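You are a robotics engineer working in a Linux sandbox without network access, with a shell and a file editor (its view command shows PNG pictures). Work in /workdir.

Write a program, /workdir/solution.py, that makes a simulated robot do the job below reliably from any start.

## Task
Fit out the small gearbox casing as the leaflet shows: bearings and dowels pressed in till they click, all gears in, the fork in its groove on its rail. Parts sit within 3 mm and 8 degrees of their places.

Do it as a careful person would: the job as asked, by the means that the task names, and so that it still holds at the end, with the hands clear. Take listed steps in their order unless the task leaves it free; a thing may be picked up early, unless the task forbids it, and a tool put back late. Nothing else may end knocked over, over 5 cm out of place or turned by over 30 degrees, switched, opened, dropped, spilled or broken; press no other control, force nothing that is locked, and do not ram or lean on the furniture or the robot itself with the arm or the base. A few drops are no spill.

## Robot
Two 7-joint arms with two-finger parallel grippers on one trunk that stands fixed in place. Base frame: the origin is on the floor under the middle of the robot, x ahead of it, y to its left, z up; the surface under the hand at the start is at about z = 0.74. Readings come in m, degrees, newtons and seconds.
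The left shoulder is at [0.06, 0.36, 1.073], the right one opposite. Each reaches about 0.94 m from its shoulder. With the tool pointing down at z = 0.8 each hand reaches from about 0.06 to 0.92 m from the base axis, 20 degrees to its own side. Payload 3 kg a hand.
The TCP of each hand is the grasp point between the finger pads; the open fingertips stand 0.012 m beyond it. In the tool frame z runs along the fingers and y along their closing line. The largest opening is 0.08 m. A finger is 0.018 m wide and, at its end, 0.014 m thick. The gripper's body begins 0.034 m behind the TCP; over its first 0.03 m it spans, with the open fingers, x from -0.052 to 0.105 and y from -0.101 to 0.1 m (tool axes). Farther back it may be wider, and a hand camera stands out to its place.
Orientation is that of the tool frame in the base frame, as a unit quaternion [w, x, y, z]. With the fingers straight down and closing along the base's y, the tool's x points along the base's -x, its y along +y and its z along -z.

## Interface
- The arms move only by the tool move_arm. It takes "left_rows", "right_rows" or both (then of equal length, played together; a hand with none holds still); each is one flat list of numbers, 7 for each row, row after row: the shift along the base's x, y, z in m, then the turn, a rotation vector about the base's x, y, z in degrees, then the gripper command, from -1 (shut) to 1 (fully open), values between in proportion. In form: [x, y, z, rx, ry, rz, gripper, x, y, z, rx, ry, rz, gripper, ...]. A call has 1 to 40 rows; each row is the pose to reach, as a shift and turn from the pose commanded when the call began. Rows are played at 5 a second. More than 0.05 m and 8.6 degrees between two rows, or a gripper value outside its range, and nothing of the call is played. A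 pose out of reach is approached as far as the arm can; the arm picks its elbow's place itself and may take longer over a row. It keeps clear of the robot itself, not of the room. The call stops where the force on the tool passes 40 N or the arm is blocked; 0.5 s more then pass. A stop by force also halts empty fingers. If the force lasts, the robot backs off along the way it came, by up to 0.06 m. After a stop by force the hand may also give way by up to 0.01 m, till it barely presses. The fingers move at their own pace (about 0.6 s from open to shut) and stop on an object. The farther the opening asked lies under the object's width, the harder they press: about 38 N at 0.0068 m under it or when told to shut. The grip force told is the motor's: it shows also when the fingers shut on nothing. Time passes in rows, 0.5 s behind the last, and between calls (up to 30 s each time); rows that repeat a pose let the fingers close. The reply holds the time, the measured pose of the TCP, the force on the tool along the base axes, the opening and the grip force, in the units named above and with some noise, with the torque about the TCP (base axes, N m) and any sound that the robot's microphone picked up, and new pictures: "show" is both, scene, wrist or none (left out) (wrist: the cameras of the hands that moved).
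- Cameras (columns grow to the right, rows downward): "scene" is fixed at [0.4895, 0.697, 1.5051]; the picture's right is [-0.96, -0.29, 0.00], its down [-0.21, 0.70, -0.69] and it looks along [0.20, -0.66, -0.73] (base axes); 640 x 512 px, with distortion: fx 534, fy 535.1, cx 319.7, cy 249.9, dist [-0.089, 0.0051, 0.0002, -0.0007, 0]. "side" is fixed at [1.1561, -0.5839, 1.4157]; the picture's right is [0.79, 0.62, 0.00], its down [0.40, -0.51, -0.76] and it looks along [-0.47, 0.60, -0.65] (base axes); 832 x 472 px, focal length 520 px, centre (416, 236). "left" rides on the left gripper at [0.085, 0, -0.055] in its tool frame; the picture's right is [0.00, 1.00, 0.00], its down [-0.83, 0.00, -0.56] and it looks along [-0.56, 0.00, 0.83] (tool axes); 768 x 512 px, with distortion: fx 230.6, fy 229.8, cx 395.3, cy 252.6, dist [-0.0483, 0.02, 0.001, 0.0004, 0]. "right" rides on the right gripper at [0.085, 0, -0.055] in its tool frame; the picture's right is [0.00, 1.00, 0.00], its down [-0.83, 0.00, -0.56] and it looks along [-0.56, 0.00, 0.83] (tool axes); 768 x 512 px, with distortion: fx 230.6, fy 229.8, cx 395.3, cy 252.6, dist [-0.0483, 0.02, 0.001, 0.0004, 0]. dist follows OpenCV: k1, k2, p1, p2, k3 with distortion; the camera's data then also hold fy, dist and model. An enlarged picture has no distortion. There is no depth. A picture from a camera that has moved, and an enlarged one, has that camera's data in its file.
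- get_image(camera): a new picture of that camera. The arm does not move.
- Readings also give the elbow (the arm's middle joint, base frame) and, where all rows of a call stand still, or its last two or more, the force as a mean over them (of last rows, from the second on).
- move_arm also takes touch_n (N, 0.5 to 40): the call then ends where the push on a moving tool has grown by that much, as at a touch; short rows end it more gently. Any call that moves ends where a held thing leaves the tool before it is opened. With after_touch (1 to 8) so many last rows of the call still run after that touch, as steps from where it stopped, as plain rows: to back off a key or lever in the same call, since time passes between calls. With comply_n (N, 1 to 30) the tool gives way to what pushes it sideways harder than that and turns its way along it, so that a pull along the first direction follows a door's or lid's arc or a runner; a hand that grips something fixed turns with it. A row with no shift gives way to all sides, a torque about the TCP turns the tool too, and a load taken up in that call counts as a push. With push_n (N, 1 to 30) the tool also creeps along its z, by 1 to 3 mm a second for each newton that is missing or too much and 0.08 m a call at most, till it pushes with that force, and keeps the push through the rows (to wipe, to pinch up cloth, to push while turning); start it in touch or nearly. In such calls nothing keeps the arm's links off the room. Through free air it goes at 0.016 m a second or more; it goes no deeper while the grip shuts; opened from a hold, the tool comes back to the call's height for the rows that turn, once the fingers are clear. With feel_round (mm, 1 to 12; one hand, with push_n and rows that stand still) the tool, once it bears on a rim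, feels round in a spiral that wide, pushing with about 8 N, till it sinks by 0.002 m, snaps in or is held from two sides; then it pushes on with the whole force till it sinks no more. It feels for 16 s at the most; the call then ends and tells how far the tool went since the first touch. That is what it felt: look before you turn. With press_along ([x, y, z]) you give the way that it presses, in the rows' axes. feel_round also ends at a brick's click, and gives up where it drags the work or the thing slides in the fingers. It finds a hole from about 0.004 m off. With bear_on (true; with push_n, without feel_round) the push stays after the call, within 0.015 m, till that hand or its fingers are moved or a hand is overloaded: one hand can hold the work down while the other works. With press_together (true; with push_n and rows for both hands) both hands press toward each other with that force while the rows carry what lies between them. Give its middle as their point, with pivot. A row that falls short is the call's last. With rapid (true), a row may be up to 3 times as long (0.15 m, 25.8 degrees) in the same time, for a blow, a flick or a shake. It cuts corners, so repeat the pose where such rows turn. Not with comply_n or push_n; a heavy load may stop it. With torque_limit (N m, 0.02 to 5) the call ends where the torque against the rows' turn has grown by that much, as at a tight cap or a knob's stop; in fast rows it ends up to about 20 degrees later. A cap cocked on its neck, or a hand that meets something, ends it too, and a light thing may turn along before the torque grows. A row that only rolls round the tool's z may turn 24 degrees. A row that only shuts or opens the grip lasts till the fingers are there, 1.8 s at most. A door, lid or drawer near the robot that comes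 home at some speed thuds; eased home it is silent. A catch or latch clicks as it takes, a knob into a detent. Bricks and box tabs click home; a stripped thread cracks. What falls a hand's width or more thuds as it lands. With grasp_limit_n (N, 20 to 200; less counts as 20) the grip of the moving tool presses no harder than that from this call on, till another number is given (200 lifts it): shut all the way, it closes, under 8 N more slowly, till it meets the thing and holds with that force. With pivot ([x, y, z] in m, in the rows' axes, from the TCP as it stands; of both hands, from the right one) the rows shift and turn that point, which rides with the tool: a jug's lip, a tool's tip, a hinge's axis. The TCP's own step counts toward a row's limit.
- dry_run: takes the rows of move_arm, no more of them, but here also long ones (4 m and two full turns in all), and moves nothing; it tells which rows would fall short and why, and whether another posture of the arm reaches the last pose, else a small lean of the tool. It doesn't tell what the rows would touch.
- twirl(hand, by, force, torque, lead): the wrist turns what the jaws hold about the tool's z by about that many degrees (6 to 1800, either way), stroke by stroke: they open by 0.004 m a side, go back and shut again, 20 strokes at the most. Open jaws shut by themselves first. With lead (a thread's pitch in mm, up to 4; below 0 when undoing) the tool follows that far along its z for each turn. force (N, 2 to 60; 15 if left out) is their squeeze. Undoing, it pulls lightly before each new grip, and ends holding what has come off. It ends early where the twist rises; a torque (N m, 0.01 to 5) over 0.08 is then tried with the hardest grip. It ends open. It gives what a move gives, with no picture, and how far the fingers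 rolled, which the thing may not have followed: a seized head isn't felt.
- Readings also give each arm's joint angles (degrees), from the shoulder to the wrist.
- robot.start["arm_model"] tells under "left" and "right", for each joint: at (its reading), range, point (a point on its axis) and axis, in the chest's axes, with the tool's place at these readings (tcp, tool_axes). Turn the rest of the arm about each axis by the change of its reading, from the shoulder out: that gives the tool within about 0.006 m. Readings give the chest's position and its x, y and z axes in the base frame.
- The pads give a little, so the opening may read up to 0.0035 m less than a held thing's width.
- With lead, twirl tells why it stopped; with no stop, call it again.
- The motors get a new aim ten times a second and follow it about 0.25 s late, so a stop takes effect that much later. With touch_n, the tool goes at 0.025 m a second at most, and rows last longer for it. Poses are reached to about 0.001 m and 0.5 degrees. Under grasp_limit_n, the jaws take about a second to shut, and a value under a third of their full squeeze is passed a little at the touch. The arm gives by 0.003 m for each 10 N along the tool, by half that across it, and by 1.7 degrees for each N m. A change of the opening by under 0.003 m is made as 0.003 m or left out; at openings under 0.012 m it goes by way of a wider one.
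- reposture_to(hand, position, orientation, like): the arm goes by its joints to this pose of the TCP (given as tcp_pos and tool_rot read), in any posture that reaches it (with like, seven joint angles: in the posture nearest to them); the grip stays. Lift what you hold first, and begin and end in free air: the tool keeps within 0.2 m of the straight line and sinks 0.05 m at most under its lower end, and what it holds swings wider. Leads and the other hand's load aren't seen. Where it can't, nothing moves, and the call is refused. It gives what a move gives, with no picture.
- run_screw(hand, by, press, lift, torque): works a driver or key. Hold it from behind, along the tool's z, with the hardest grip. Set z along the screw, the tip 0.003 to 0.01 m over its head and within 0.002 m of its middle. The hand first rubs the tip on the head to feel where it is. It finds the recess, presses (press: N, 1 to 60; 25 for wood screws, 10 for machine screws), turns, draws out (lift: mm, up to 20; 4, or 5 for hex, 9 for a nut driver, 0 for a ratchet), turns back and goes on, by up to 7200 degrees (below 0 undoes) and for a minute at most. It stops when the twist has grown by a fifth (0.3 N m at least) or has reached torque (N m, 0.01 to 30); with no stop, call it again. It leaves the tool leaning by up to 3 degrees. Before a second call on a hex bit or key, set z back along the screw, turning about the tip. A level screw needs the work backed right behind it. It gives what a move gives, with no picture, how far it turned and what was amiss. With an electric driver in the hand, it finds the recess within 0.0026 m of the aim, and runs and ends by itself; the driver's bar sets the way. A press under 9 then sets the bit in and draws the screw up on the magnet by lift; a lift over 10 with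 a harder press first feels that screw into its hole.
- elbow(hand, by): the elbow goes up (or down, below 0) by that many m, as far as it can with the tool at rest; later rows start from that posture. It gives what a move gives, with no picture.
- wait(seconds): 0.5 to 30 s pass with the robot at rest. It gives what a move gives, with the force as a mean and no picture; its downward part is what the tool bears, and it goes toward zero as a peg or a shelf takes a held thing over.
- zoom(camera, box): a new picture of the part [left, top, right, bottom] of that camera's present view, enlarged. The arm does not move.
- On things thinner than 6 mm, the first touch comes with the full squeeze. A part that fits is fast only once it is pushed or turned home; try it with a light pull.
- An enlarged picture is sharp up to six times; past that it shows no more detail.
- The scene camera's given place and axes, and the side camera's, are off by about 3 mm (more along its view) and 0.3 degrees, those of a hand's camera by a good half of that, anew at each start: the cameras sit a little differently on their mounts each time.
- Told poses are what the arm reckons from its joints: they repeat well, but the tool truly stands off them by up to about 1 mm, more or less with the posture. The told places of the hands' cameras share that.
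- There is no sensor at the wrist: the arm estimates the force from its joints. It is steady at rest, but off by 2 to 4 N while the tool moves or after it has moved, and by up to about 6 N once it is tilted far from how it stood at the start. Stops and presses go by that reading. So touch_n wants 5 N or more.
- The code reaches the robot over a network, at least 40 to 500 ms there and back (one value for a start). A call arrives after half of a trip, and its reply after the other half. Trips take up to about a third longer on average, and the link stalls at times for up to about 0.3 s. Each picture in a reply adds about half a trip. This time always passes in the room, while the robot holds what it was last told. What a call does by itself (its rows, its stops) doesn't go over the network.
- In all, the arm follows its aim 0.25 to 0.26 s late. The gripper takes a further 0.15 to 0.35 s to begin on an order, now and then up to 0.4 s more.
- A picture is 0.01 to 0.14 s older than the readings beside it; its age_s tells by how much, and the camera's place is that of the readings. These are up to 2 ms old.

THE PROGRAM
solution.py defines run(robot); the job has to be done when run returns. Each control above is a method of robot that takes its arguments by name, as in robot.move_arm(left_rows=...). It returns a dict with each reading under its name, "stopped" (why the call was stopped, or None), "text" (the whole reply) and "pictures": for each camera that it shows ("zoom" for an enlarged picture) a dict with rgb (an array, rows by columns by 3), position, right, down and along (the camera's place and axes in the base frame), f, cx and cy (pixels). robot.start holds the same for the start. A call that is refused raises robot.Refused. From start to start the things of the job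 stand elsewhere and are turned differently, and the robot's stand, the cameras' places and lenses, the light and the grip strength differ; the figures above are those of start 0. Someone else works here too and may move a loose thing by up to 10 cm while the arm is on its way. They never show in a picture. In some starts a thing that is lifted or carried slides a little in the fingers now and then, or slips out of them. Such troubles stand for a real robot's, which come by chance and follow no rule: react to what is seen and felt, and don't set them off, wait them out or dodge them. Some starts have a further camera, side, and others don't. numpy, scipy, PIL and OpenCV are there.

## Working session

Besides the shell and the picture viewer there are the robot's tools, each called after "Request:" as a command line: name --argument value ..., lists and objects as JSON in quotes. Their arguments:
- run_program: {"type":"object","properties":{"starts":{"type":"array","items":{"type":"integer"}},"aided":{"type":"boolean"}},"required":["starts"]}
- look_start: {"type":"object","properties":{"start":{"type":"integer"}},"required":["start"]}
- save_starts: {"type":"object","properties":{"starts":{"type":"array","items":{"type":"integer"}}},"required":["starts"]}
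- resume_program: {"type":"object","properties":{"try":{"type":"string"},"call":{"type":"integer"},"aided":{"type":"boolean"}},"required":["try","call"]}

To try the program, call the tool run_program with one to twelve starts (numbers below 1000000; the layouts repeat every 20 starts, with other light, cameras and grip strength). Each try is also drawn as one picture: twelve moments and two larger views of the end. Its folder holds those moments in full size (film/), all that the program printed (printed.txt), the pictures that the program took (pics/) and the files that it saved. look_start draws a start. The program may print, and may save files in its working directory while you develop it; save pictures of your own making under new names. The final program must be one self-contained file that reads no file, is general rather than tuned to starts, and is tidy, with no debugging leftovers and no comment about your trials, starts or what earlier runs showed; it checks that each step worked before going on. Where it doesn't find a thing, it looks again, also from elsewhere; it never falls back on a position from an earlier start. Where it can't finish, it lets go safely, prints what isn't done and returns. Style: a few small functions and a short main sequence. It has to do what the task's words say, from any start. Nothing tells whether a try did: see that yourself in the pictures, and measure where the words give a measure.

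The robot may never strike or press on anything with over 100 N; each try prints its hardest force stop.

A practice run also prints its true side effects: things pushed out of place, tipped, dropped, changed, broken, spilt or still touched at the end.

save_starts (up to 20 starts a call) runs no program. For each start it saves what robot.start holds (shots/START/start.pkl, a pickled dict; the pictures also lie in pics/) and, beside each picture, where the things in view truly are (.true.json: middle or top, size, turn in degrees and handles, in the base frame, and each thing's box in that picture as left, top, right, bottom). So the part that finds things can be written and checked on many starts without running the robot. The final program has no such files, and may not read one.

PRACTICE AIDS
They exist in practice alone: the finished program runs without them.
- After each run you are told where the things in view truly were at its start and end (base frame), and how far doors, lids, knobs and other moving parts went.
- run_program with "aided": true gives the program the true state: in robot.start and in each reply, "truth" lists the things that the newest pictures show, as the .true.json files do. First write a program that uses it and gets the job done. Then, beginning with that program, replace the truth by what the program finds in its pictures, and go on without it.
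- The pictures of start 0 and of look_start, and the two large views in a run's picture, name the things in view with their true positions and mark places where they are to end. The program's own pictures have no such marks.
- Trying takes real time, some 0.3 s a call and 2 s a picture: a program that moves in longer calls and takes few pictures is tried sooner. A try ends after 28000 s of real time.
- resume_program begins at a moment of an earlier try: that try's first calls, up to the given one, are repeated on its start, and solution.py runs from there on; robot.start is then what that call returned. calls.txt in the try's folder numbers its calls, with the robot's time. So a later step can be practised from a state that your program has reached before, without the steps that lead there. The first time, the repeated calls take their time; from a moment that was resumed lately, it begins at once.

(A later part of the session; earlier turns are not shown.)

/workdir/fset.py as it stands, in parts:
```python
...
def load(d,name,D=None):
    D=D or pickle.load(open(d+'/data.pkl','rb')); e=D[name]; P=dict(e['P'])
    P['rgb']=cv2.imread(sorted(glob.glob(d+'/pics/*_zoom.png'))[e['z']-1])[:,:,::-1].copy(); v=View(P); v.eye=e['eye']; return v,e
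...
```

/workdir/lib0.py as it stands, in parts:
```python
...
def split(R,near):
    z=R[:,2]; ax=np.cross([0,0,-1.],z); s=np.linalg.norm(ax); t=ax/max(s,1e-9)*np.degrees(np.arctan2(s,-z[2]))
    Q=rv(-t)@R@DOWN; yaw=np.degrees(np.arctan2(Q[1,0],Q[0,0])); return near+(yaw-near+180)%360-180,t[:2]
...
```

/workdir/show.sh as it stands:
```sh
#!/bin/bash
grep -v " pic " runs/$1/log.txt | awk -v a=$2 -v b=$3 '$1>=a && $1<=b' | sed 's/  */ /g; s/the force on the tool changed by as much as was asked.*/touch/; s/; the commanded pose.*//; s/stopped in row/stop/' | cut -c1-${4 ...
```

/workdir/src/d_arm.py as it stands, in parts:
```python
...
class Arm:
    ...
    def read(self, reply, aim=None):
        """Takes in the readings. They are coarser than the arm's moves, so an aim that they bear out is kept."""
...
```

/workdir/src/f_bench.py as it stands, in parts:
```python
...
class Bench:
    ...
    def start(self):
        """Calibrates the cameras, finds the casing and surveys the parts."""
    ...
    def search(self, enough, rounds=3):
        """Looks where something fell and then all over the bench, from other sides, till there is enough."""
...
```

```bash
cd /workdir; ./show.sh 014_start29 280 350 330; echo; ./show.sh 014_start39 385 414 330
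```

```text
 282 mv l 8 touch_n at (481.5 82.9 805.3) err (0.75 -0.38 -0.22) 0.00 F (0.10 -2.30 -2.20) w 21.00 
 282 hold 1.04 shift (0.08 0.03 -0.05) rot (0.00 -0.18 0.01) w 21.00
 282 hand est (481.5 82.9 795.7) tilt 0.00 low 30.99 est-true (-0.53 -0.11 0.70) true tilt 0.00
 282 refit (-0.03 0.30 0.22) 0.10 0.15 0.50
 284 over est (481.4 83.2 788.9) tilt 0.00 low 24.00
 287 mv l 9 touch_n at (481.4 83.2 783.9) err (0.65 -0.05 -0.30) 0.00 F (0.10 0.40 -0.50) w 21.00 
 287 depth (0.00 0.00 0.00)
 290 check 0.88 (0.05 -0.42 0.39) 0.77
 290 check est (481.4 82.9 774.0) tilt 0.77 low 9.04 est-true (-0.57 -0.14 1.04) true tilt 0.00
 290 ===== final drive wheel
 294 seen final drive wheel 1.08 (-146.4 299.4 47.5) t7
 294 plan 2.0 l pick(y-152 t17) place(y-150 t10) -> final drive wheel contact 16.0
 302 mv l 5 at (375.0 405.0 858.2) err (1.64 0.23 -0.65) 0.00 F (0.60 -0.40 -0.80) w 23.60 
 303 close final drive wheel 0.89 (-0.01 1.08 0.49) 7.39
 303 part est (376.8 405.3 786.4) tilt 7.33 low -21.49 est-true (-1.22 0.33 -1.63) true tilt 7.00
 303 plan 1.5 l pick(y-162 t17) place(y-165 t10) -> final drive wheel contact 16.0
 308 mv l 6 touch_n at (372.9 405.1 816.6) err (0.60 -0.41 -0.32) 0.00 F (-0.10 0.00 -0.60) w 23.60 
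 314 mv l 17 at (483.7 223.1 904.0) err (-40.6 65.8 12.3) 2.64 F (0.90 -0.10 -8.0) w 16.80 left hand out of reach, approached as far as the arm can: row 12 (row 12: joint 5, 6 at its end (1 is at the shoulder); short by 0.02 m and 1.0 degree
 315 mv l 9 at (487.9 215.3 903.8) err (-36.4 58.0 12.1) 2.76 F (-0.40 -0.10 -7.5) w 16.80 left hand out of reach, approached as far as the arm can: row 2 (row 2: joint 5, 6 at its end (1 is at the shoulder); short by 0.011 m and 1.0 degrees
 315 !! again: the hand did not get where it was to go
 317 mv l 4 at (487.8 215.1 909.8) err (-0.10 -0.20 -9.0) 0.00 F (-1.00 -0.30 -7.2) w 16.80 left hand out of reach, approached as far as the arm can: row 2 (row 2: joint 5, 6 at its end (1 is at the shoulder); short by 0.004 m and 1.0 degrees
 318 mv l 4 at (492.6 206.2 909.3) err (-31.7 48.9 17.6) 3.96 F (0.40 0.70 -6.3) w 16.80 left hand out of reach, approached as far as the arm can: row 1 (row 1: joint 5, 6 at its end (1 is at the shoulder); short by 0.013 m and 1.0 degrees
 319 mv l 8 at (496.4 198.8 909.4) err (-27.9 41.5 17.7) 4.29 F (1.60 1.20 -6.2) w 16.80 left hand out of reach, approached as far as the arm can: row 2 (row 2: joint 5, 6 at its end (1 is at the shoulder); short by 0.01 m and 2.0 degrees)
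 319 !! again: the hand did not get where it was to go
 320 mv l 4 at (495.7 199.1 915.3) err (-0.70 0.30 -9.1) 0.00 F (0.80 -0.10 -6.7) w 16.80 left hand out of reach, approached as far as the arm can: row 2 (row 2: joint 5, 6 at its end (1 is at the shoulder); short by 0.004 m and 1.0 degrees
 321 mv l 3 at (498.4 194.7 913.3) err (-25.9 37.4 21.6) 5.02 F (0.10 0.00 -6.5) w 16.80 left hand out of reach, approached as far as the arm can: row 1 (row 1: joint 5, 6 at its end (1 is at the shoulder); short by 0.022 m and 2.0 degrees
 322 mv l 7 at (500.1 190.4 912.1) err (-24.2 33.1 20.4) 5.22 F (-0.40 0.40 -6.5) w 16.80 left hand out of reach, approached as far as the arm can: row 1 (row 1: joint 5, 6 at its end (1 is at the shoulder); short by 0.004 m and 1.0 degrees
 322 !! again: the hand did not get where it was to go
 322 !! the hand did not get where it was to go
 323 mv l 3 at (500.0 190.8 918.8) err (-0.10 0.40 -3.30) 0.00 F (0.90 0.00 -6.2) w 16.80 left hand out of reach, approached as far as the arm can: row 2 (row 2: joint 5, 6 at its end (1 is at the shoulder); short by 0.004 m and 1.0 degrees
 330 mv l 15 touch_n at (372.6 405.0 834.2) err (-0.30 -0.11 17.6) 0.00 F (-0.50 -0.10 -8.5) w 16.80 stop 10 (left hand): touch
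 332 mv l 7 touch_n at (372.9 404.4 834.7) err (0.00 -0.71 18.1) 0.00 F (-0.50 -0.10 -6.5) w 16.80 stop 2 (left hand): touch
 333 mv l 8 touch_n at (373.0 404.8 835.0) err (0.10 -0.31 18.4) 0.00 F (-0.50 0.70 -6.3) w 16.80 stop 2 (left hand): touch
 336 mv l 8 touch_n at (372.9 405.1 816.6) err (-0.50 0.39 0.18) 0.00 F (-0.60 0.20 -8.8) w 16.60 
 339 ===== final drive wheel
 344 mv l 7 at (400.9 403.7 903.0) err (-7.9 -1.61 -12.5) 37.18 F (0.40 -0.20 -1.90) w 80.00 left hand out of reach, approached as far as the arm can: row 1 (row 1: joint 5, 6, 7 at its end (1 is at the shoulder); short by 0.001 m and 3.0 degr
 346 mv l 7 at (400.9 404.3 902.4) err (-7.9 -1.01 -13.1) 34.19 F (-0.30 -0.60 -1.90) w 80.00 left hand out of reach, approached as far as the arm can: row 1 (row 1: joint 6, 7 at its end (1 is at the shoulder); short by 0.003 m and 3.0 degrees
 346 !! the hand did not get where it was to go
 346 mv l 4 at (399.9 404.9 906.9) err (-1.00 0.60 -37.5) 0.00 F (-1.10 -0.80 -2.50) w 80.00 left hand out of reach, approached as far as the arm can: row 1 (row 1: joint 6, 7 at its end (1 is at the shoulder); short by 0.009 m and 1.0 degrees
 346 ===== final drive wheel
 348 mv l 6 at (400.4 404.6 905.9) err (-8.4 -0.71 -9.6) 32.76 F (0.00 -0.10 -1.20) w 80.00 left hand out of reach, approached as far as the arm can: row 1 (row 1: joint 6, 7 at its end (1 is at the shoulder); short by 0.003 m and 5.0 degrees
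 348 mv l 6 at (400.3 404.8 905.9) err (-8.5 -0.51 -9.6) 31.22 F (0.80 0.10 -1.70) w 80.00 left hand out of reach, approached as far as the arm can: row 1 (row 1: joint 6, 7 at its end (1 is at the shoulder); short by 0.003 m and 5.0 degrees
 348 !! the hand did not get where it was to go
 350 mv l 4 at (399.1 405.5 909.8) err (-1.20 0.70 -38.1) 0.00 F (0.90 -1.00 -1.30) w 80.00 left hand out of reach, approached as far as the arm can: row 1 (row 1: joint 6, 7 at its end (1 is at the shoulder); short by 0.009 m and 1.0 degrees
 350 ===== final drive wheel

 386 mv r 6 touch_n at (468.0 -393.2 767.8) err (0.65 -0.30 0.12) 0.00 F (-0.20 0.70 -1.10) w 27.30 
 393 hold 0.78 shift (-0.13 -0.04 -0.90) rot (-0.09 -0.11 1.13) w 20.60
 393 hand est (526.0 -139.8 877.3) tilt 0.00 low 103.71 est-true (-0.99 1.23 -0.73) true tilt 1.00
 393 refit (-1.42 -0.16 -1.24) 0.08 0.06 0.41
 397 mv r 8 touch_n at (526.0 -161.8 855.1) err (0.84 -0.68 0.83) 0.00 F (0.20 0.20 0.60) w 20.60 
 397 hold 0.83 shift (0.05 0.02 -0.09) rot (-0.03 -0.06 0.02) w 20.60
 397 hand est (525.3 -140.8 842.7) tilt 0.00 low 70.37 est-true (-0.66 0.16 -0.32) true tilt 0.00
 397 refit (-0.48 -0.01 -0.13) 0.02 0.15 0.48
 399 mv r 4 touch_n at (524.5 -161.1 838.6) err (0.16 -0.32 0.07) 0.00 F (2.40 1.10 1.10) w 20.60 
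 403 mv r 16 touch_n at (524.5 -133.1 838.6) err (0.17 -0.52 -0.63) 0.00 F (1.00 0.80 -0.30) w 20.60 
 406 check 0.92 (-0.29 1.14 -0.06) 2.19
 406 check est (524.0 -111.7 824.6) tilt 2.19 low 52.72 est-true (-1.04 0.28 -1.38) true tilt 2.00
 406 ===== selector rail
 410 mv r 13 at (465.2 108.2 965.6) err (3.39 -8.4 -1.58) 2.73 F (2.10 1.40 0.20) w 79.50 right hand out of reach, approached as far as the arm can: row 12 (row 12: joint 1 at its end (1 is at the shoulder); short by 0.009 m and 3.0 degrees
 410 mv r 2 at (465.0 107.8 965.3) err (3.19 -8.8 -1.88) 2.81 F (2.50 1.50 1.10) w 79.50 right hand out of reach, approached as far as the arm can: row 1 (row 1: joint 1 at its end (1 is at the shoulder); short by 0.009 m and 3.0 degrees)
 410 !! the hand did not get where it was to go
 410 ===== selector rail
 411 mv r 2 at (465.0 107.8 965.3) err (3.19 -8.8 -1.88) 2.81 F (2.50 1.50 1.00) w 79.50 right hand out of reach, approached as far as the arm can: row 1 (row 1: joint 1 at its end (1 is at the shoulder); short by 0.01 m and 3.0 degrees)
 412 mv r 2 at (465.0 107.8 965.3) err (3.19 -8.8 -1.88) 2.81 F (2.60 1.30 1.00) w 79.50 right hand out of reach, approached as far as the arm can: row 1 (row 1: joint 1 at its end (1 is at the shoulder); short by 0.01 m and 3.0 degrees)
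 412 !! the hand did not get where it was to go
 412 ===== selector rail
 413 mv r 2 at (465.0 107.8 965.3) err (3.19 -8.8 -1.88) 2.81 F (2.50 1.30 0.80) w 79.50 right hand out of reach, approached as far as the arm can: row 1 (row 1: joint 1 at its end (1 is at the shoulder); short by 0.01 m and 3.0 degrees)
 414 mv r 2 at (465.0 107.8 965.3) err (3.19 -8.8 -1.88) 2.81 F (2.60 1.30 0.80) w 79.50 right hand out of reach, approached as far as the arm can: row 1 (row 1: joint 1 at its end (1 is at the shoulder); short by 0.01 m and 3.0 degrees)
 414 !! the hand did not get where it was to go
 414 ===== selector rail
 414 mv r 2 at (465.0 107.8 965.3) err (3.19 -8.8 -1.88) 2.81 F (2.50 1.30 0.90) w 79.50 right hand out of reach, approached as far as the arm can: row 1 (row 1: joint 1 at its end (1 is at the shoulder); short by 0.01 m and 3.0 degrees)
```

```bash
cd /workdir; cat tarm.py | head -40; python - <<'E'
import pickle
s=pickle.load(open('shots/0/start.pkl','rb'))
print(s.keys())
import pprint
pprint.pprint(s['arm_model'])
print(s['text'][:3000])
E
tail -5 runs/014_start39/calls.txt | cut -c1-400
```

```text
exec(open('/workdir/dev.py').read())
import time
def note(*a): print(*[np.round(x,2) if not isinstance(x,str) else x for x in a])
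class R:
    def __init__(s,n): s.start=pickle.load(open(f'shots/{n}/start.pkl','rb'))
    def get_image(s,camera): return {'pictures':{camera:pickle.load(open('shots/0/start.pkl','rb'))['pictures'][camera]}}
    def zoom(s,**k): return {'pictures':{'zoom':s.P}}
if __name__=='__main__':
  for s in S:
    r=R(s); A={k:Arm(r,k) for k in('left','right')}; L=ds.load(s)['log']
    for e in L:
        if e['tag']=='fingers': r.P=ds.pic(e); print(s,F[s,e['side']].round(2),end=' '); A[e['side']].calibrate()
  for side in A:
    E_=[e for e in L if e['side']==side and e['tag'] in('near','casing')]; P=[View(ds.pic(e)).tool for e in E_]
    t=time.time(); st=A[side].strain(P); print(time.time()-t)
    for e,p,q,x in list(zip(E_,P,A[side].angles,st))[::2]: print(p.pos.round(),np.round(e['q']),q.round(),x.round(2))
dict_keys(['stopped', 'text', 'clock', 'left_tcp_pos', 'left_tool_rot', 'left_ft_force', 'left_moment', 'left_grip_width', 'left_grasp_force', 'left_joint angles', 'left_elbow', 'right_tcp_pos', 'right_tool_rot', 'right_ft_force', 'right_moment', 'right_grip_width', 'right_grasp_force', 'right_joint angles', 'right_elbow', 'chest position', 'chest axes', 'pictures', 'arm_model'])
{'left': {'at': [19.37, -7.17, 5.51, 136.15, 0.86, 50.96, 24.26],
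          'axis': [[0.0, 0.0, -1.0],
                   [0.3316, 0.9434, 0.0],
                   [0.1178, -0.0414, -0.9922],
                   [0.4199, 0.9075, 0.012],
                   [-0.7083, 0.3194, 0.6295],
                   [0.4114, 0.9115, 0.0004],
                   [-0.0006, -0.0001, 1.0]],
          'point': [[0.06, 0.36, 0.0],
                    [0.06, 0.36, 0.0],
                    [0.0228, 0.3731, 0.3135],
                    [0.097, 0.3386, 0.3238],
                    [0.4158, 0.1934, 0.1462],
                    [0.4158, 0.1934, 0.1462],
                    [0.4961, 0.1572, 0.0392]],
          'range': [[-164.0, 164.0],
                    [-99.0, 99.0],
                    [-164.0, 164.0],
                    [6.0, 174.0],
                    [-164.0, 164.0],
                    [-33.0, 179.0],
                    [-209.0, 119.0]],
          'slides': [False, False, False, False, False, False, False],
          'tcp': [0.4962, 0.1573, -0.0608],
          'tool_axes': [[-1.0, 0.0005, -0.0006],
                        [0.0005, 1.0, 0.0001],
                        [0.0006, 0.0001, -1.0]]},
 'right': {'at': [5.19, -3.4, 3.0, 118.08, 0.19, 65.3, 8.09],
           'axis': [[0.0, 0.0, 1.0],
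                    [-0.0904, 0.9959, 0.0],
                    [-0.0591, -0.0054, 0.9982],
                    [-0.1423, 0.9898, -0.0031],
                    [0.8996, 0.128, -0.4176],
                    [-0.1409, 0.99, -0.0001],
                    [0.0002, 0.0, -1.0]],
           'point': [[0.06, -0.36, 0.0],
                     [0.06, -0.36, 0.0],
                     [0.0413, -0.3617, 0.3154],
                     [0.1229, -0.35, 0.3203],
                     [0.5024, -0.2957, 0.2349],
                     [0.5024, -0.2957, 0.2349],
                     [0.5895, -0.2833, 0.1279]],
           'range': [[-164.0, 164.0],
                     [-99.0, 99.0],
                     [-164.0, 164.0],
                     [6.0, 174.0],
                     [-164.0, 164.0],
                     [-33.0, 179.0],
                     [-209.0, 119.0]],
           'slides': [False, False, False, False, False, False, False],
           'tcp': [0.5895, -0.2833, 0.0279],
           'tool_axes': [[-1.0, -0.0002, -0.0002],
                         [-0.0002, 1.0, 0.0],
                         [0.0002, 0.0, -1.0]]}}
clock: 0.0
left_tcp_pos: [0.4963, 0.1573, 1.0124]
left_tool_rot: [0.0, 0.0, 1.0, 0.0]
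left_ft_force: [0.0, 0.0, 0.0]
left_moment: [0.0, 0.0, 0.0]
left_grip_width: 0.08
left_grasp_force: 0.0
left_joint angles: [19.4, -7.2, 5.5, 136.2, 0.9, 51.0, 24.3]
left_elbow: [0.0969, 0.3388, 1.3969]
right_tcp_pos: [0.5895, -0.2835, 1.1008]
right_tool_rot: [0.0, 0.0, 1.0, 0.0]
right_ft_force: [0.0, 0.0, 0.0]
right_moment: [0.0, 0.0, 0.0]
right_grip_width: 0.08
right_grasp_force: 0.1
right_joint angles: [5.2, -3.4, 3.0, 118.1, 0.2, 65.3, 8.1]
right_elbow: [0.1232, -0.35, 1.393]
chest position: [0.0, 0.0, 1.0729]
chest axes: [[1.0, 0.0, 0.0], [0.0, 1.0, 0.0], [0.0, 0.0, 1.0]]
266 423.1 s move_arm
267 423.9 s move_arm
268 424.6 s move_arm
269 425.6 s move_arm
270 430.2 s move_arm
```

```bash
cd /workdir; grep -n "pic" runs/014_start29/log.txt | tail -4; awk '$2>=290 && $2<=316' runs/014_start29/calls.txt; grep -n "pic" runs/014_start39/log.txt | tail -2; awk '$2>=403 && $2<=412' runs/014_start39/calls.txt
cp solution.py sol_014.py
cat > solution.py <<'E'
import numpy as np, time
def show(tag, r):
    print('---', tag, {k: v for k, v in r.items() if k not in ('pictures', 'text', 'truth', 'arm_model') and ('joint' in k or 'tcp' in k or 'elbow' in k or k in ('clock','stopped'))})
    print([k for k in r if not k.startswith(('left','right'))])
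    print('\n'.join(l[:600] for l in r['text'].split('\n') if not l.startswith(('left_', 'right_', 'chest', 'truth'))))
def run(robot):
    s = robot.start
    show('start', s)
    r = robot.wait(seconds=0.5); show('wait', r)
    side = 'left' if r['left_tcp_pos'][2] < r['right_tcp_pos'][2] else 'right'
    p = np.array(r[side + '_tcp_pos'])
    goal = np.array([0.462, 0.117, 0.967]) if side == 'right' else np.array([0.524, 0.157, 0.892])
    rows = [0, 0, 0.09, 0, 0, 0, -1, *(goal - p), 0, 0, 0, -1]
    t = time.time()
    d = robot.dry_run(**{side + '_rows': rows}); print(time.time() - t); print({k: v for k, v in d.items() if k != 'truth'})
    d = robot.dry_run(**{side + '_rows': [0, 0, 0.09, 0, 0, 0, -1, 0.9, 0, 0.09, 0, 0, 0, -1, 0, 0, 0.09, 0, 0, 0, -1]}); print({k: v for k, v in d.items() if k != 'truth'})
    r = robot.move_arm(**{side + '_rows': [0, 0, 0.04, 0, 0, 0, -1, 0, 0, 0.08, 0, 0, 0, -1, 0, 0, 0.12, 0, 0, 0, -1]}); show('up', r)
    r = robot.elbow(hand=side, by=0.2); show('elbow', r)
    q = r[side + '_joint angles']
    pos = np.array(r[side + '_tcp_pos'])
    az = np.degrees(np.arctan2(pos[1] - (0.36 if side == 'left' else -0.36), pos[0] - 0.06)) * (-1 if side == 'left' else 1)
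    like = [az, 0, 0, 120, 0, 60, q[6]]
    r = robot.reposture_to(hand=side, position=r[side + '_tcp_pos'], orientation=r[side + '_tool_rot'], like=like); show('rep', r)
E
```

```text
144:  294       pic d040_seen call 136
145:  294 plan 2.0 l pick(y-152 t17) place(y-150 t10) -> final drive wheel contact 16.0
148:  303       pic d041_close call 140
150:  303 plan 1.5 l pick(y-162 t17) place(y-165 t10) -> final drive wheel contact 16.0
134 290.1 s zoom
135 293.7 s move_arm
136 294.0 s zoom
137 300.0 s move_arm
138 301.8 s move_arm
139 302.9 s move_arm
140 303.2 s zoom
141 305.8 s move_arm
142 307.8 s move_arm
143 309.4 s move_arm
144 314.2 s move_arm
145 315.4 s move_arm
272:  397       pic d075_casing call 241
276:  406       pic d076_check call 248
245 403.9 s move_arm
246 405.0 s move_arm
247 406.4 s move_arm
248 406.4 s zoom
249 409.6 s move_arm
250 410.3 s move_arm
251 411.2 s move_arm
252 411.9 s move_arm
```

Request:
resume_program --try "014_start29" --call 143

```text
start 29: the program crashed; ended at 316 s after 6 calls; force stops 0; side effects: gc final is still touched; picture: runs/015_start29/film.png
truly, at the start (base frame, m): ring magnet middle [0.415, 0.006, 0.757], turned 88.0 degrees; final drive wheel middle [0.377, 0.405, 0.788], turned -30.0 degrees; two-gear layshaft middle [0.385, 0.145, 0.789], turned 103.0 degrees; reverse gear middle [0.593, -0.108, 0.758], turned -96.0 degrees; grooved drive shaft middle [0.519, 0.448, 0.79], turned -155.0 degrees; bronze selector fork middle [0.548, -0.236, 0.754], turned -103.0 degrees; selector rail middle [0.43, 0.265, 0.797], turned -90.0 degrees; red-sealed bearing middle [0.51, -0.07, 0.758], turned -90.0 degrees; small sealed bearing middle [0.408, -0.098, 0.757], turned 77.0 degrees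; small sealed bearing middle [0.455, -0.09, 0.757], turned -90.0 degrees; locating dowel middle [0.599, -0.17, 0.757], turned 162.0 degrees; locating dowel middle [0.456, -0.199, 0.757], turned 73.0 degrees; casing parts board middle [0.49, 0.1, 0.756], turned -90.0 degrees; small gearbox casing middle [0.523, 0.101, 0.785], turned -90.0 degrees; gearbox leaflet middle [0.804, 0.03, 0.873], turned -89.0 degrees; blue work shorts middle [0.91, 0.475, 0.773], its own corners (two of the hem, then the upper outer ends) [[0.858, 0.483, 0.741], [0.863, 0.366, 0.741], [0.972, 0.352, 0.743], [0.999, 0.502, 0.743]], the middle of its top edge [0.927, 0.397, 0.741], 18% lying open
truly, at the end (base frame, m): ring magnet middle [0.482, 0.083, 0.773], turned 88.0 degrees; final drive wheel middle [0.377, 0.404, 0.908], turned -29.0 degrees; two-gear layshaft middle [0.385, 0.145, 0.789], turned 103.0 degrees; reverse gear middle [0.593, -0.108, 0.758], turned -96.0 degrees; grooved drive shaft middle [0.519, 0.448, 0.79], turned -155.0 degrees; bronze selector fork middle [0.548, -0.236, 0.754], turned -103.0 degrees; selector rail middle [0.43, 0.265, 0.797], turned -90.0 degrees; red-sealed bearing middle [0.525, 0.157, 0.774], turned 135.0 degrees; small sealed bearing middle [0.525, 0.105, 0.775], turned 17.0 degrees; small sealed bearing middle [0.525, 0.059, 0.775], turned -135.0 degrees; locating dowel middle [0.599, -0.17, 0.757], turned 162.0 degrees; locating dowel middle [0.456, -0.199, 0.757], turned 73.0 degrees; casing parts board middle [0.49, 0.1, 0.756], turned -90.0 degrees; small gearbox casing middle [0.523, 0.101, 0.785], turned -90.0 degrees
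0.181, 0.3989, 1.374], 'right_tcp_pos': [0.36, -0.4599, 1.0226], 'right_joint angles': [12.2, -45.7, -31.1, 161.7, -24.6, 61.5, 1.3], 'right_elbow': [-0.104, -0.4389, 1.344]}
['stopped', 'text', 'clock', 'chest position', 'chest axes', 'pictures']
clock: 310.6
0.503432035446167
{'stopped': None, 'text': 'every row is in reach', 'every row is in reach': '', 'pictures': {}}
{'stopped': None, 'text': 'left hand would fall short: row 2, 3 (row 2: joint 1, 6 at its end (1 is at the shoulder); short by 0.679 m and 0.0 degrees; another posture of the arm reaches the last pose)', 'left hand would fall short': 'row 2, 3 (row 2: joint 1, 6 at its end (1 is at the shoulder); short by 0.679 m and 0.0 degrees; another posture of the arm reaches the last pose)', 'pictures': {}}
--- up {'stopped': None, 'clock': 314.3, 'left_tcp_pos': [0.3733, 0.4039, 0.9364], 'left_joint angles': [-81.5, -26.1, 57.4, 155.5, -127.8, -32.5, -49.0], 'left_elbow': [0.1141, 0.252, 1.3761], 'right_tcp_pos': [0.3601, -0.4599, 1.0226], 'right_joint angles': [12.2, -45.6, -31.1, 161.7, -24.6, 61.5, 1.3], 'right_elbow': [-0.104, -0.4389, 1.344], "left joints allow a turn about the tool's z of": [200.0, -170.0]}
['stopped', 'text', 'clock', 'chest position', 'chest axes', 'pictures']
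clock: 314.3
left joints allow a turn about the tool's z of: [200.0, -170.0]
--- elbow {'stopped': None, 'clock': 315.9, 'left_tcp_pos': [0.3734, 0.4041, 0.9367], 'left_joint angles': [-80.4, -25.2, 56.6, 155.2, -129.3, -31.9, -47.5], 'left_elbow': [0.112, 0.256, 1.3781], 'right_tcp_pos': [0.3601, -0.4599, 1.0226], 'right_joint angles': [12.2, -45.7, -31.1, 161.7, -24.6, 61.5, 1.3], 'right_elbow': [-0.104, -0.4389, 1.344]}
['stopped', 'text', 'clock', 'chest position', 'chest axes', 'pictures']
clock: 315.9
left hand out of reach, approached as far as the arm can: row 1
Traceback (most recent call last):
  File "solution.py", line 23, in run
    r = robot.reposture_to(hand=side, position=r[side + '_tcp_pos'], orientation=r[side + '_tool_rot'], like=like); show('rep', r)
Refused: it found no way there; nothing moved
```

Request:
resume_program --try "014_start39" --call 248

```text
start 39: the program ran to its end; ended at 413 s after 6 calls; force stops 1, the hardest at 40 N; side effects: none; picture: runs/016_start39/film.png
truly, at the start (base frame, m): ring magnet middle [0.412, -0.097, 0.757], turned 46.0 degrees; final drive wheel middle [0.379, 0.263, 0.787], turned 59.0 degrees; two-gear layshaft middle [0.54, 0.125, 0.791], turned -90.0 degrees; reverse gear middle [0.575, -0.22, 0.758], turned -90.0 degrees; grooved drive shaft middle [0.496, 0.285, 0.79], turned -58.0 degrees; bronze selector fork middle [0.456, -0.403, 0.751], turned 35.0 degrees; selector rail middle [0.43, 0.115, 0.797], turned -90.0 degrees; red-sealed bearing middle [0.507, -0.235, 0.758], turned -19.0 degrees; small sealed bearing middle [0.393, -0.192, 0.757], turned -17.0 degrees; small sealed bearing middle [0.443, -0.248, 0.757], turned 52.0 degrees; locating dowel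 middle [0.602, -0.309, 0.757], turned 63.0 degrees; locating dowel middle [0.51, -0.33, 0.757], turned -111.0 degrees; casing parts board middle [0.49, -0.05, 0.756], turned -90.0 degrees; small gearbox casing middle [0.523, -0.049, 0.785], turned -90.0 degrees; gearbox leaflet middle [0.828, -0.108, 0.873], turned -100.0 degrees
truly, at the end (base frame, m): ring magnet middle [0.482, -0.066, 0.773], turned 46.0 degrees; final drive wheel middle [0.525, 0.007, 0.797], turned 59.0 degrees; two-gear layshaft middle [0.525, -0.045, 0.799], turned -89.0 degrees; reverse gear middle [0.559, -0.091, 0.807], turned 15.0 degrees; grooved drive shaft middle [0.525, -0.09, 0.812], turned -58.0 degrees; bronze selector fork middle [0.525, -0.112, 0.826], turned -90.0 degrees; selector rail middle [0.43, 0.115, 0.797], turned -90.0 degrees; red-sealed bearing middle [0.525, 0.007, 0.774], turned 40.0 degrees; small sealed bearing middle [0.525, -0.091, 0.775], turned -61.0 degrees; small sealed bearing middle [0.525, -0.045, 0.775], turned 113.0 degrees; locating dowel middle [0.602, -0.309, 0.757], turned 63.0 degrees; locating dowel middle [0.51, -0.33, 0.757], turned -111.0 degrees; small gearbox casing middle [0.523, -0.049, 0.785], turned -90.0 degrees; casing parts board middle [0.49, -0.05, 0.756], turned -90.0 degrees; gearbox leaflet middle [0.828, -0.108, 0.873], turned -100.0 degrees
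tops so far: 1, the hardest at 40 N
0.17497038841247559
{'stopped': None, 'text': 'right hand would fall short: row 2 (row 2: joint 1, 7 at its end (1 is at the shoulder); short by 0.051 m and 0.0 degrees; another posture of the arm reaches the last pose)', 'right hand would fall short': 'row 2 (row 2: joint 1, 7 at its end (1 is at the shoulder); short by 0.051 m and 0.0 degrees; another posture of the arm reaches the last pose)', 'pictures': {}}
{'stopped': None, 'text': 'right hand would fall short: row 2, 3 (row 2: joint 1 at its end (1 is at the shoulder); short by 0.611 m and 0.0 degrees; another posture of the arm reaches the last pose)', 'right hand would fall short': 'row 2, 3 (row 2: joint 1 at its end (1 is at the shoulder); short by 0.611 m and 0.0 degrees; another posture of the arm reaches the last pose)', 'pictures': {}}
--- up {'stopped': None, 'clock': 408.8, 'left_tcp_pos': [0.3602, 0.4606, 1.0225], 'left_joint angles': [-15.4, -39.6, -3.2, 162.4, -2.4, 57.6, -16.5], 'left_elbow': [-0.0741, 0.328, 1.369], 'right_tcp_pos': [0.5242, -0.1333, 0.999], 'right_joint angles': [109.6, -22.3, -86.7, 133.1, -2.9, 45.0, 100.7], 'right_elbow': [0.1759, -0.4411, 1.3669], "right joints allow a turn about the tool's z of": [60.0, -350.0]}
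['stopped', 'text', 'clock', 'chest position', 'chest axes', 'stops so far', 'pictures']
clock: 408.8
right joints allow a turn about the tool's z of: [60.0, -350.0]
stops so far: 1, the hardest at 40 N
--- elbow {'stopped': None, 'clock': 409.9, 'left_tcp_pos': [0.3599, 0.4607, 1.0225], 'left_joint angles': [-15.4, -39.6, -3.2, 162.4, -2.4, 57.5, -16.5], 'left_elbow': [-0.0741, 0.328, 1.369], 'right_tcp_pos': [0.5246, -0.1335, 0.9997], 'right_joint angles': [107.8, -12.6, -85.6, 132.7, 10.9, 45.9, 90.6], 'right_elbow': [0.1581, -0.395, 1.3833]}
['stopped', 'text', 'clock', 'chest position', 'chest axes', 'stops so far', 'pictures']
clock: 409.9
right hand out of reach, approached as far as the arm can: row 1
stops so far: 1, the hardest at 40 N
--- rep {'stopped': None, 'clock': 412.6, 'left_tcp_pos': [0.36, 0.4605, 1.0226], 'left_joint angles': [-15.4, -39.6, -3.2, 162.4, -2.4, 57.5, -16.5], 'left_elbow': [-0.0741, 0.328, 1.369], 'right_tcp_pos': [0.5243, -0.133, 1.0001], 'right_joint angles': [46.5, -0.9, -25.4, 132.1, 26.8, 49.1, 79.3], 'right_elbow': [0.1331, -0.3339, 1.3899]}
['stopped', 'text', 'clock', 'chest position', 'chest axes', 'stops so far', 'pictures']
clock: 412.6
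stops so far: 1, the hardest at 40 N
```

```bash
cd /workdir; cp sol_014.py solution.py
python - <<'E'
import glob,re,collections,numpy as np
Q=collections.defaultdict(list)
for d in sorted(glob.glob('runs/014_*')):
    seat='';L=open(d+'/log.txt').read().split('\n')
    for i,l in enumerate(L):
        if '=====' in l: seat=l.split('=====')[1].strip()
        m=re.search(r'^ *(\d+) hold (\S+) shift \((.*?)\) rot \((.*?)\)',l)
        if m:
            s=np.array(m.group(3).split(),float); r=np.array(m.group(4).split(),float)
            e=re.search(r'tilt (\S+) low.*est-true \((.*?)\) true tilt (\S+)',L[i+1])
            Q[seat].append(float(m.group(2)))
            if e:
                et=np.array(e.group(2).split(),float)
                if abs(s).max()>1.5 or abs(r[:2]).max()>2 or abs(et).max()>2.3 or abs(float(e.group(1))-float(e.group(3)))>2.5: print(d[-7:],m.group(1),seat,m.group(2),s,r,et,e.group(1),e.group(3))
        if 'press (' in l: Q['press '+seat].append(l.split('press')[1].split()[2].strip(')')+l.split()[-1][0])
for k,v in Q.items(): print(k,sorted(v) if 'press' not in k else v)
E
./show.sh 014_start39 130 140 260
```

```text
start21 534 far dowel 1.07 [0.06 0.03 0.21] [0.   0.25 0.  ] [-0.36  0.11  0.06] 0.25 180.00
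start21 538 far dowel 1.06 [0.09 0.01 0.21] [0.   0.07 0.  ] [0.15 0.29 0.85] 0.00 180.00
start21 579 far dowel 0.71 [-0.46  0.1  -0.57] [ 0.08 -0.05 -0.25] [0.04 0.64 0.09] 0.00 179.00
start21 585 far dowel 0.85 [-0.13  0.08  0.1 ] [ 0.08 -0.12 -0.02] [-0.2   0.82  0.39] 0.00 179.00
start21 616 far dowel 0.81 [-0.01  0.02 -0.64] [ 0.01 -0.75  0.02] [0.64 0.8  0.49] 0.93 177.00
start21 621 far dowel 0.95 [-0.01  0.01 -0.05] [-0.01 -0.7  -0.02] [ 0.11  0.21 -0.02] 0.10 178.00
start21 637 far dowel 0.56 [ 0.2  -0.    0.61] [0.   0.06 0.01] [-0.11 -0.12  0.38] 0.00 171.00
start21 641 far dowel 0.60 [ 0.17 -0.01 -0.04] [ 0.   -0.25  0.  ] [-0.32 -0.22 -0.58] 0.00 171.00
start21 660 far dowel 0.54 [ 0.03 -0.01  0.  ] [-0.    0.14  0.01] [-0.38  0.48  0.25] 0.00 171.00
start21 665 far dowel 0.60 [-0.07 -0.06  0.01] [-0.    0.16  0.02] [-0.28  0.56  0.26] 0.00 171.00
start21 708 far dowel 0.68 [ 0.2  -0.38  0.92] [-0.02 -0.25 -0.07] [2.15 0.31 0.67] 0.00 96.00
start21 712 far dowel 0.33 [-0.29 -0.35  1.41] [-0.07 -0.06  0.01] [2.2  0.84 0.69] 0.00 96.00
start21 733 far dowel 0.59 [ 0.05  0.06 -0.63] [ 0.02 -0.44  0.03] [ 5.8  -1.33 -5.3 ] 0.50 90.00
start21 738 far dowel 0.67 [ 0.09  0.01 -0.16] [ 0.01 -0.26  0.01] [ 6.3 -1.3 -6.1] 0.00 91.00
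start21 781 near dowel 1.05 [ 0.75  0.01 -0.03] [-0.01 -0.23  0.02] [ 0.02 -0.4   0.9 ] 0.00 180.00
start21 786 near dowel 1.07 [0.16 0.02 0.27] [-0.01 -0.1   0.01] [-0.27 -0.46  1.02] 0.00 180.00
start23 1249 far dowel 1.06 [ 0.09 -0.02  0.75] [-0.02  0.8   0.04] [1.41 0.27 0.99] 0.35 3.00
start23 1291 far dowel 0.77 [-0.19  0.08 -0.72] [-0.02  0.45 -0.09] [ 1.59  1.19 -0.32] 0.60 4.00
start23 1295 far dowel 0.86 [ 0.03  0.01 -0.1 ] [-0.03  0.49  0.05] [ 0.9   1.16 -0.08] 0.24 4.00
start23 1314 far dowel 0.80 [ 0.19 -0.01  0.31] [-0.01  0.58 -0.  ] [ 1.86  1.83 -0.23] 0.80 5.00
start23 1318 far dowel 0.83 [ 0.02  0.04 -0.05] [0.01 0.46 0.01] [ 2.05  1.7  -0.65] 0.00 4.00
start24 483 drive shaft 0.79 [0.12 0.   0.32] [-0.02 -0.4  -0.03] [-2.33 -0.04 -0.67] 0.63 0.00
start26 551 far dowel 0.28 [-0.08 -0.    0.01] [0.   0.04 0.  ] [ 0.44  1.59 -6.3 ] 0.00 3.00
start26 555 far dowel 0.44 [ 0.07 -0.    0.34] [ 0.   -0.08  0.  ] [ 1.01  1.53 -6.2 ] 0.00 3.00
start37 592 far dowel 0.98 [-0.15 -0.    0.12] [-0.01  0.58  0.01] [-0.19  0.93  1.16] 0.00 3.00
red bearing [0.87, 0.9, 0.93, 0.93, 0.96, 0.98, 0.98, 0.99, 1.0, 1.01, 1.02, 1.02, 1.03, 1.06, 1.07, 1.08]
press red bearing ['0.06T', '0.48T', '-0.06T', '-0.06T', '0.19T', '0.13T', '0.12T', '1.50T']
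middle bearing [0.89, 0.92, 0.96, 0.96, 0.96, 0.97, 0.98, 1.0, 1.01, 1.02, 1.03, 1.03, 1.04, 1.05, 1.07, 1.09]
press middle bearing ['-0.20T', '0.02T', '0.10T', '-0.16T', '-0.03T', '0.06T', '0.29T', '0.55T']
third bearing [0.9, 0.91, 0.92, 0.94, 0.95, 0.95, 0.96, 0.97, 1.0, 1.02, 1.03, 1.03, 1.03, 1.03, 1.04, 1.08]
press third bearing ['0.42T', '0.07T', '0.58T', '0.64T', '1.50T', '-0.04T', '0.73T', '-0.34T']
ring magnet [0.91, 0.91, 0.92, 0.92, 0.92, 0.94, 0.95, 0.95, 0.97, 1.0, 1.0, 1.02, 1.04, 1.04, 1.05, 1.06]
final drive wheel [0.71, 0.77, 0.79, 0.79, 0.82, 0.84, 0.85, 0.85, 0.85, 0.87, 0.87, 0.89, 0.9, 0.91, 0.94]
layshaft [0.72, 0.76, 0.77, 0.77, 0.81, 0.81, 0.81, 0.82, 0.83, 0.88, 0.9, 0.91, 1.0, 1.01]
reverse gear [0.47, 0.49, 0.5, 0.56, 0.6, 0.65, 0.66, 0.67, 0.72, 0.72, 0.75, 0.78, 0.81, 0.82, 0.84]
drive shaft [0.79, 0.81, 0.82, 0.82, 0.82, 0.88, 0.88, 0.88, 0.89, 0.89, 0.9, 0.9, 0.91, 0.94]
selector fork [0.78, 0.78, 0.79, 0.81, 0.81, 0.83, 0.85, 0.87, 0.87, 0.88, 0.88, 0.88, 0.9, 0.94, 0.94]
selector rail [0.94, 0.96, 0.97, 0.99, 1.0, 1.0, 1.04, 1.04, 1.04, 1.09, 1.15, 1.17]
far dowel [0.28, 0.33, 0.44, 0.54, 0.56, 0.59, 0.6, 0.6, 0.67, 0.68, 0.71, 0.72, 0.77, 0.8, 0.81, 0.81, 0.81, 0.83, 0.85, 0.86, 0.91, 0.95, 0.98, 1.0, 1.02, 1.04, 1.06, 1.06, 1.07, 1.07, 1.14, 1.15, 1.16, 1.16, 1.18, 1.22, 1.27, 1.3, 1.3, 1.31]
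press far dowel ['1.39T', '-0.16T', '1.83T', '7.9F', '7.8F', '7.9F', '7.4F', '7.1F', '6.7F', '6.1F', '5.9F', '5.6F', '4.17F', '6.1F', '6.2F', '4.57F', '2.07T', '1.62T']
near dowel [1.05, 1.07, 1.14, 1.15, 1.19, 1.25, 1.29, 1.3, 1.48, 1.48]
press near dowel ['3.22T', '2.24T', '2.43T', '2.46T', '2.91T']
 132 mv r 8 touch_n at (525.0 8.0 803.9) err (0.58 0.25 -0.16) 0.00 F (0.90 1.70 -0.30) w 38.90 
 132 hold 1.07 shift (0.07 0.01 -0.06) rot (0.09 -0.06 0.06) w 38.90
 132 hand est (525.2 8.5 791.8) tilt 0.00 low 26.68 est-true (-0.83 0.48 -0.23) true tilt 0.00
 132 refit (-0.35 -0.19 -0.03) -0.18 0.17 0.62
 133 over est (524.6 7.6 785.0) tilt 0.00 low 19.94
 135 mv r 6 touch_n at (524.7 7.7 788.6) err (0.31 -0.59 1.06) 0.00 F (-0.20 1.60 2.60) w 38.90 
 135 depth (0.00 0.00 0.00)
 137 mv r 4 at (524.9 7.2 809.6) err (0.21 -0.49 -21.0) 0.00 F (1.40 1.70 0.70) w 43.50 stop 2 (right hand): the held thing left the tool
 137 check 1.27 (-0.35 0.09 1.63) 0.42
 137 check est (524.3 7.8 775.4) tilt 0.42 low 10.29 est-true (-0.71 0.78 0.42) true tilt 0.00
```

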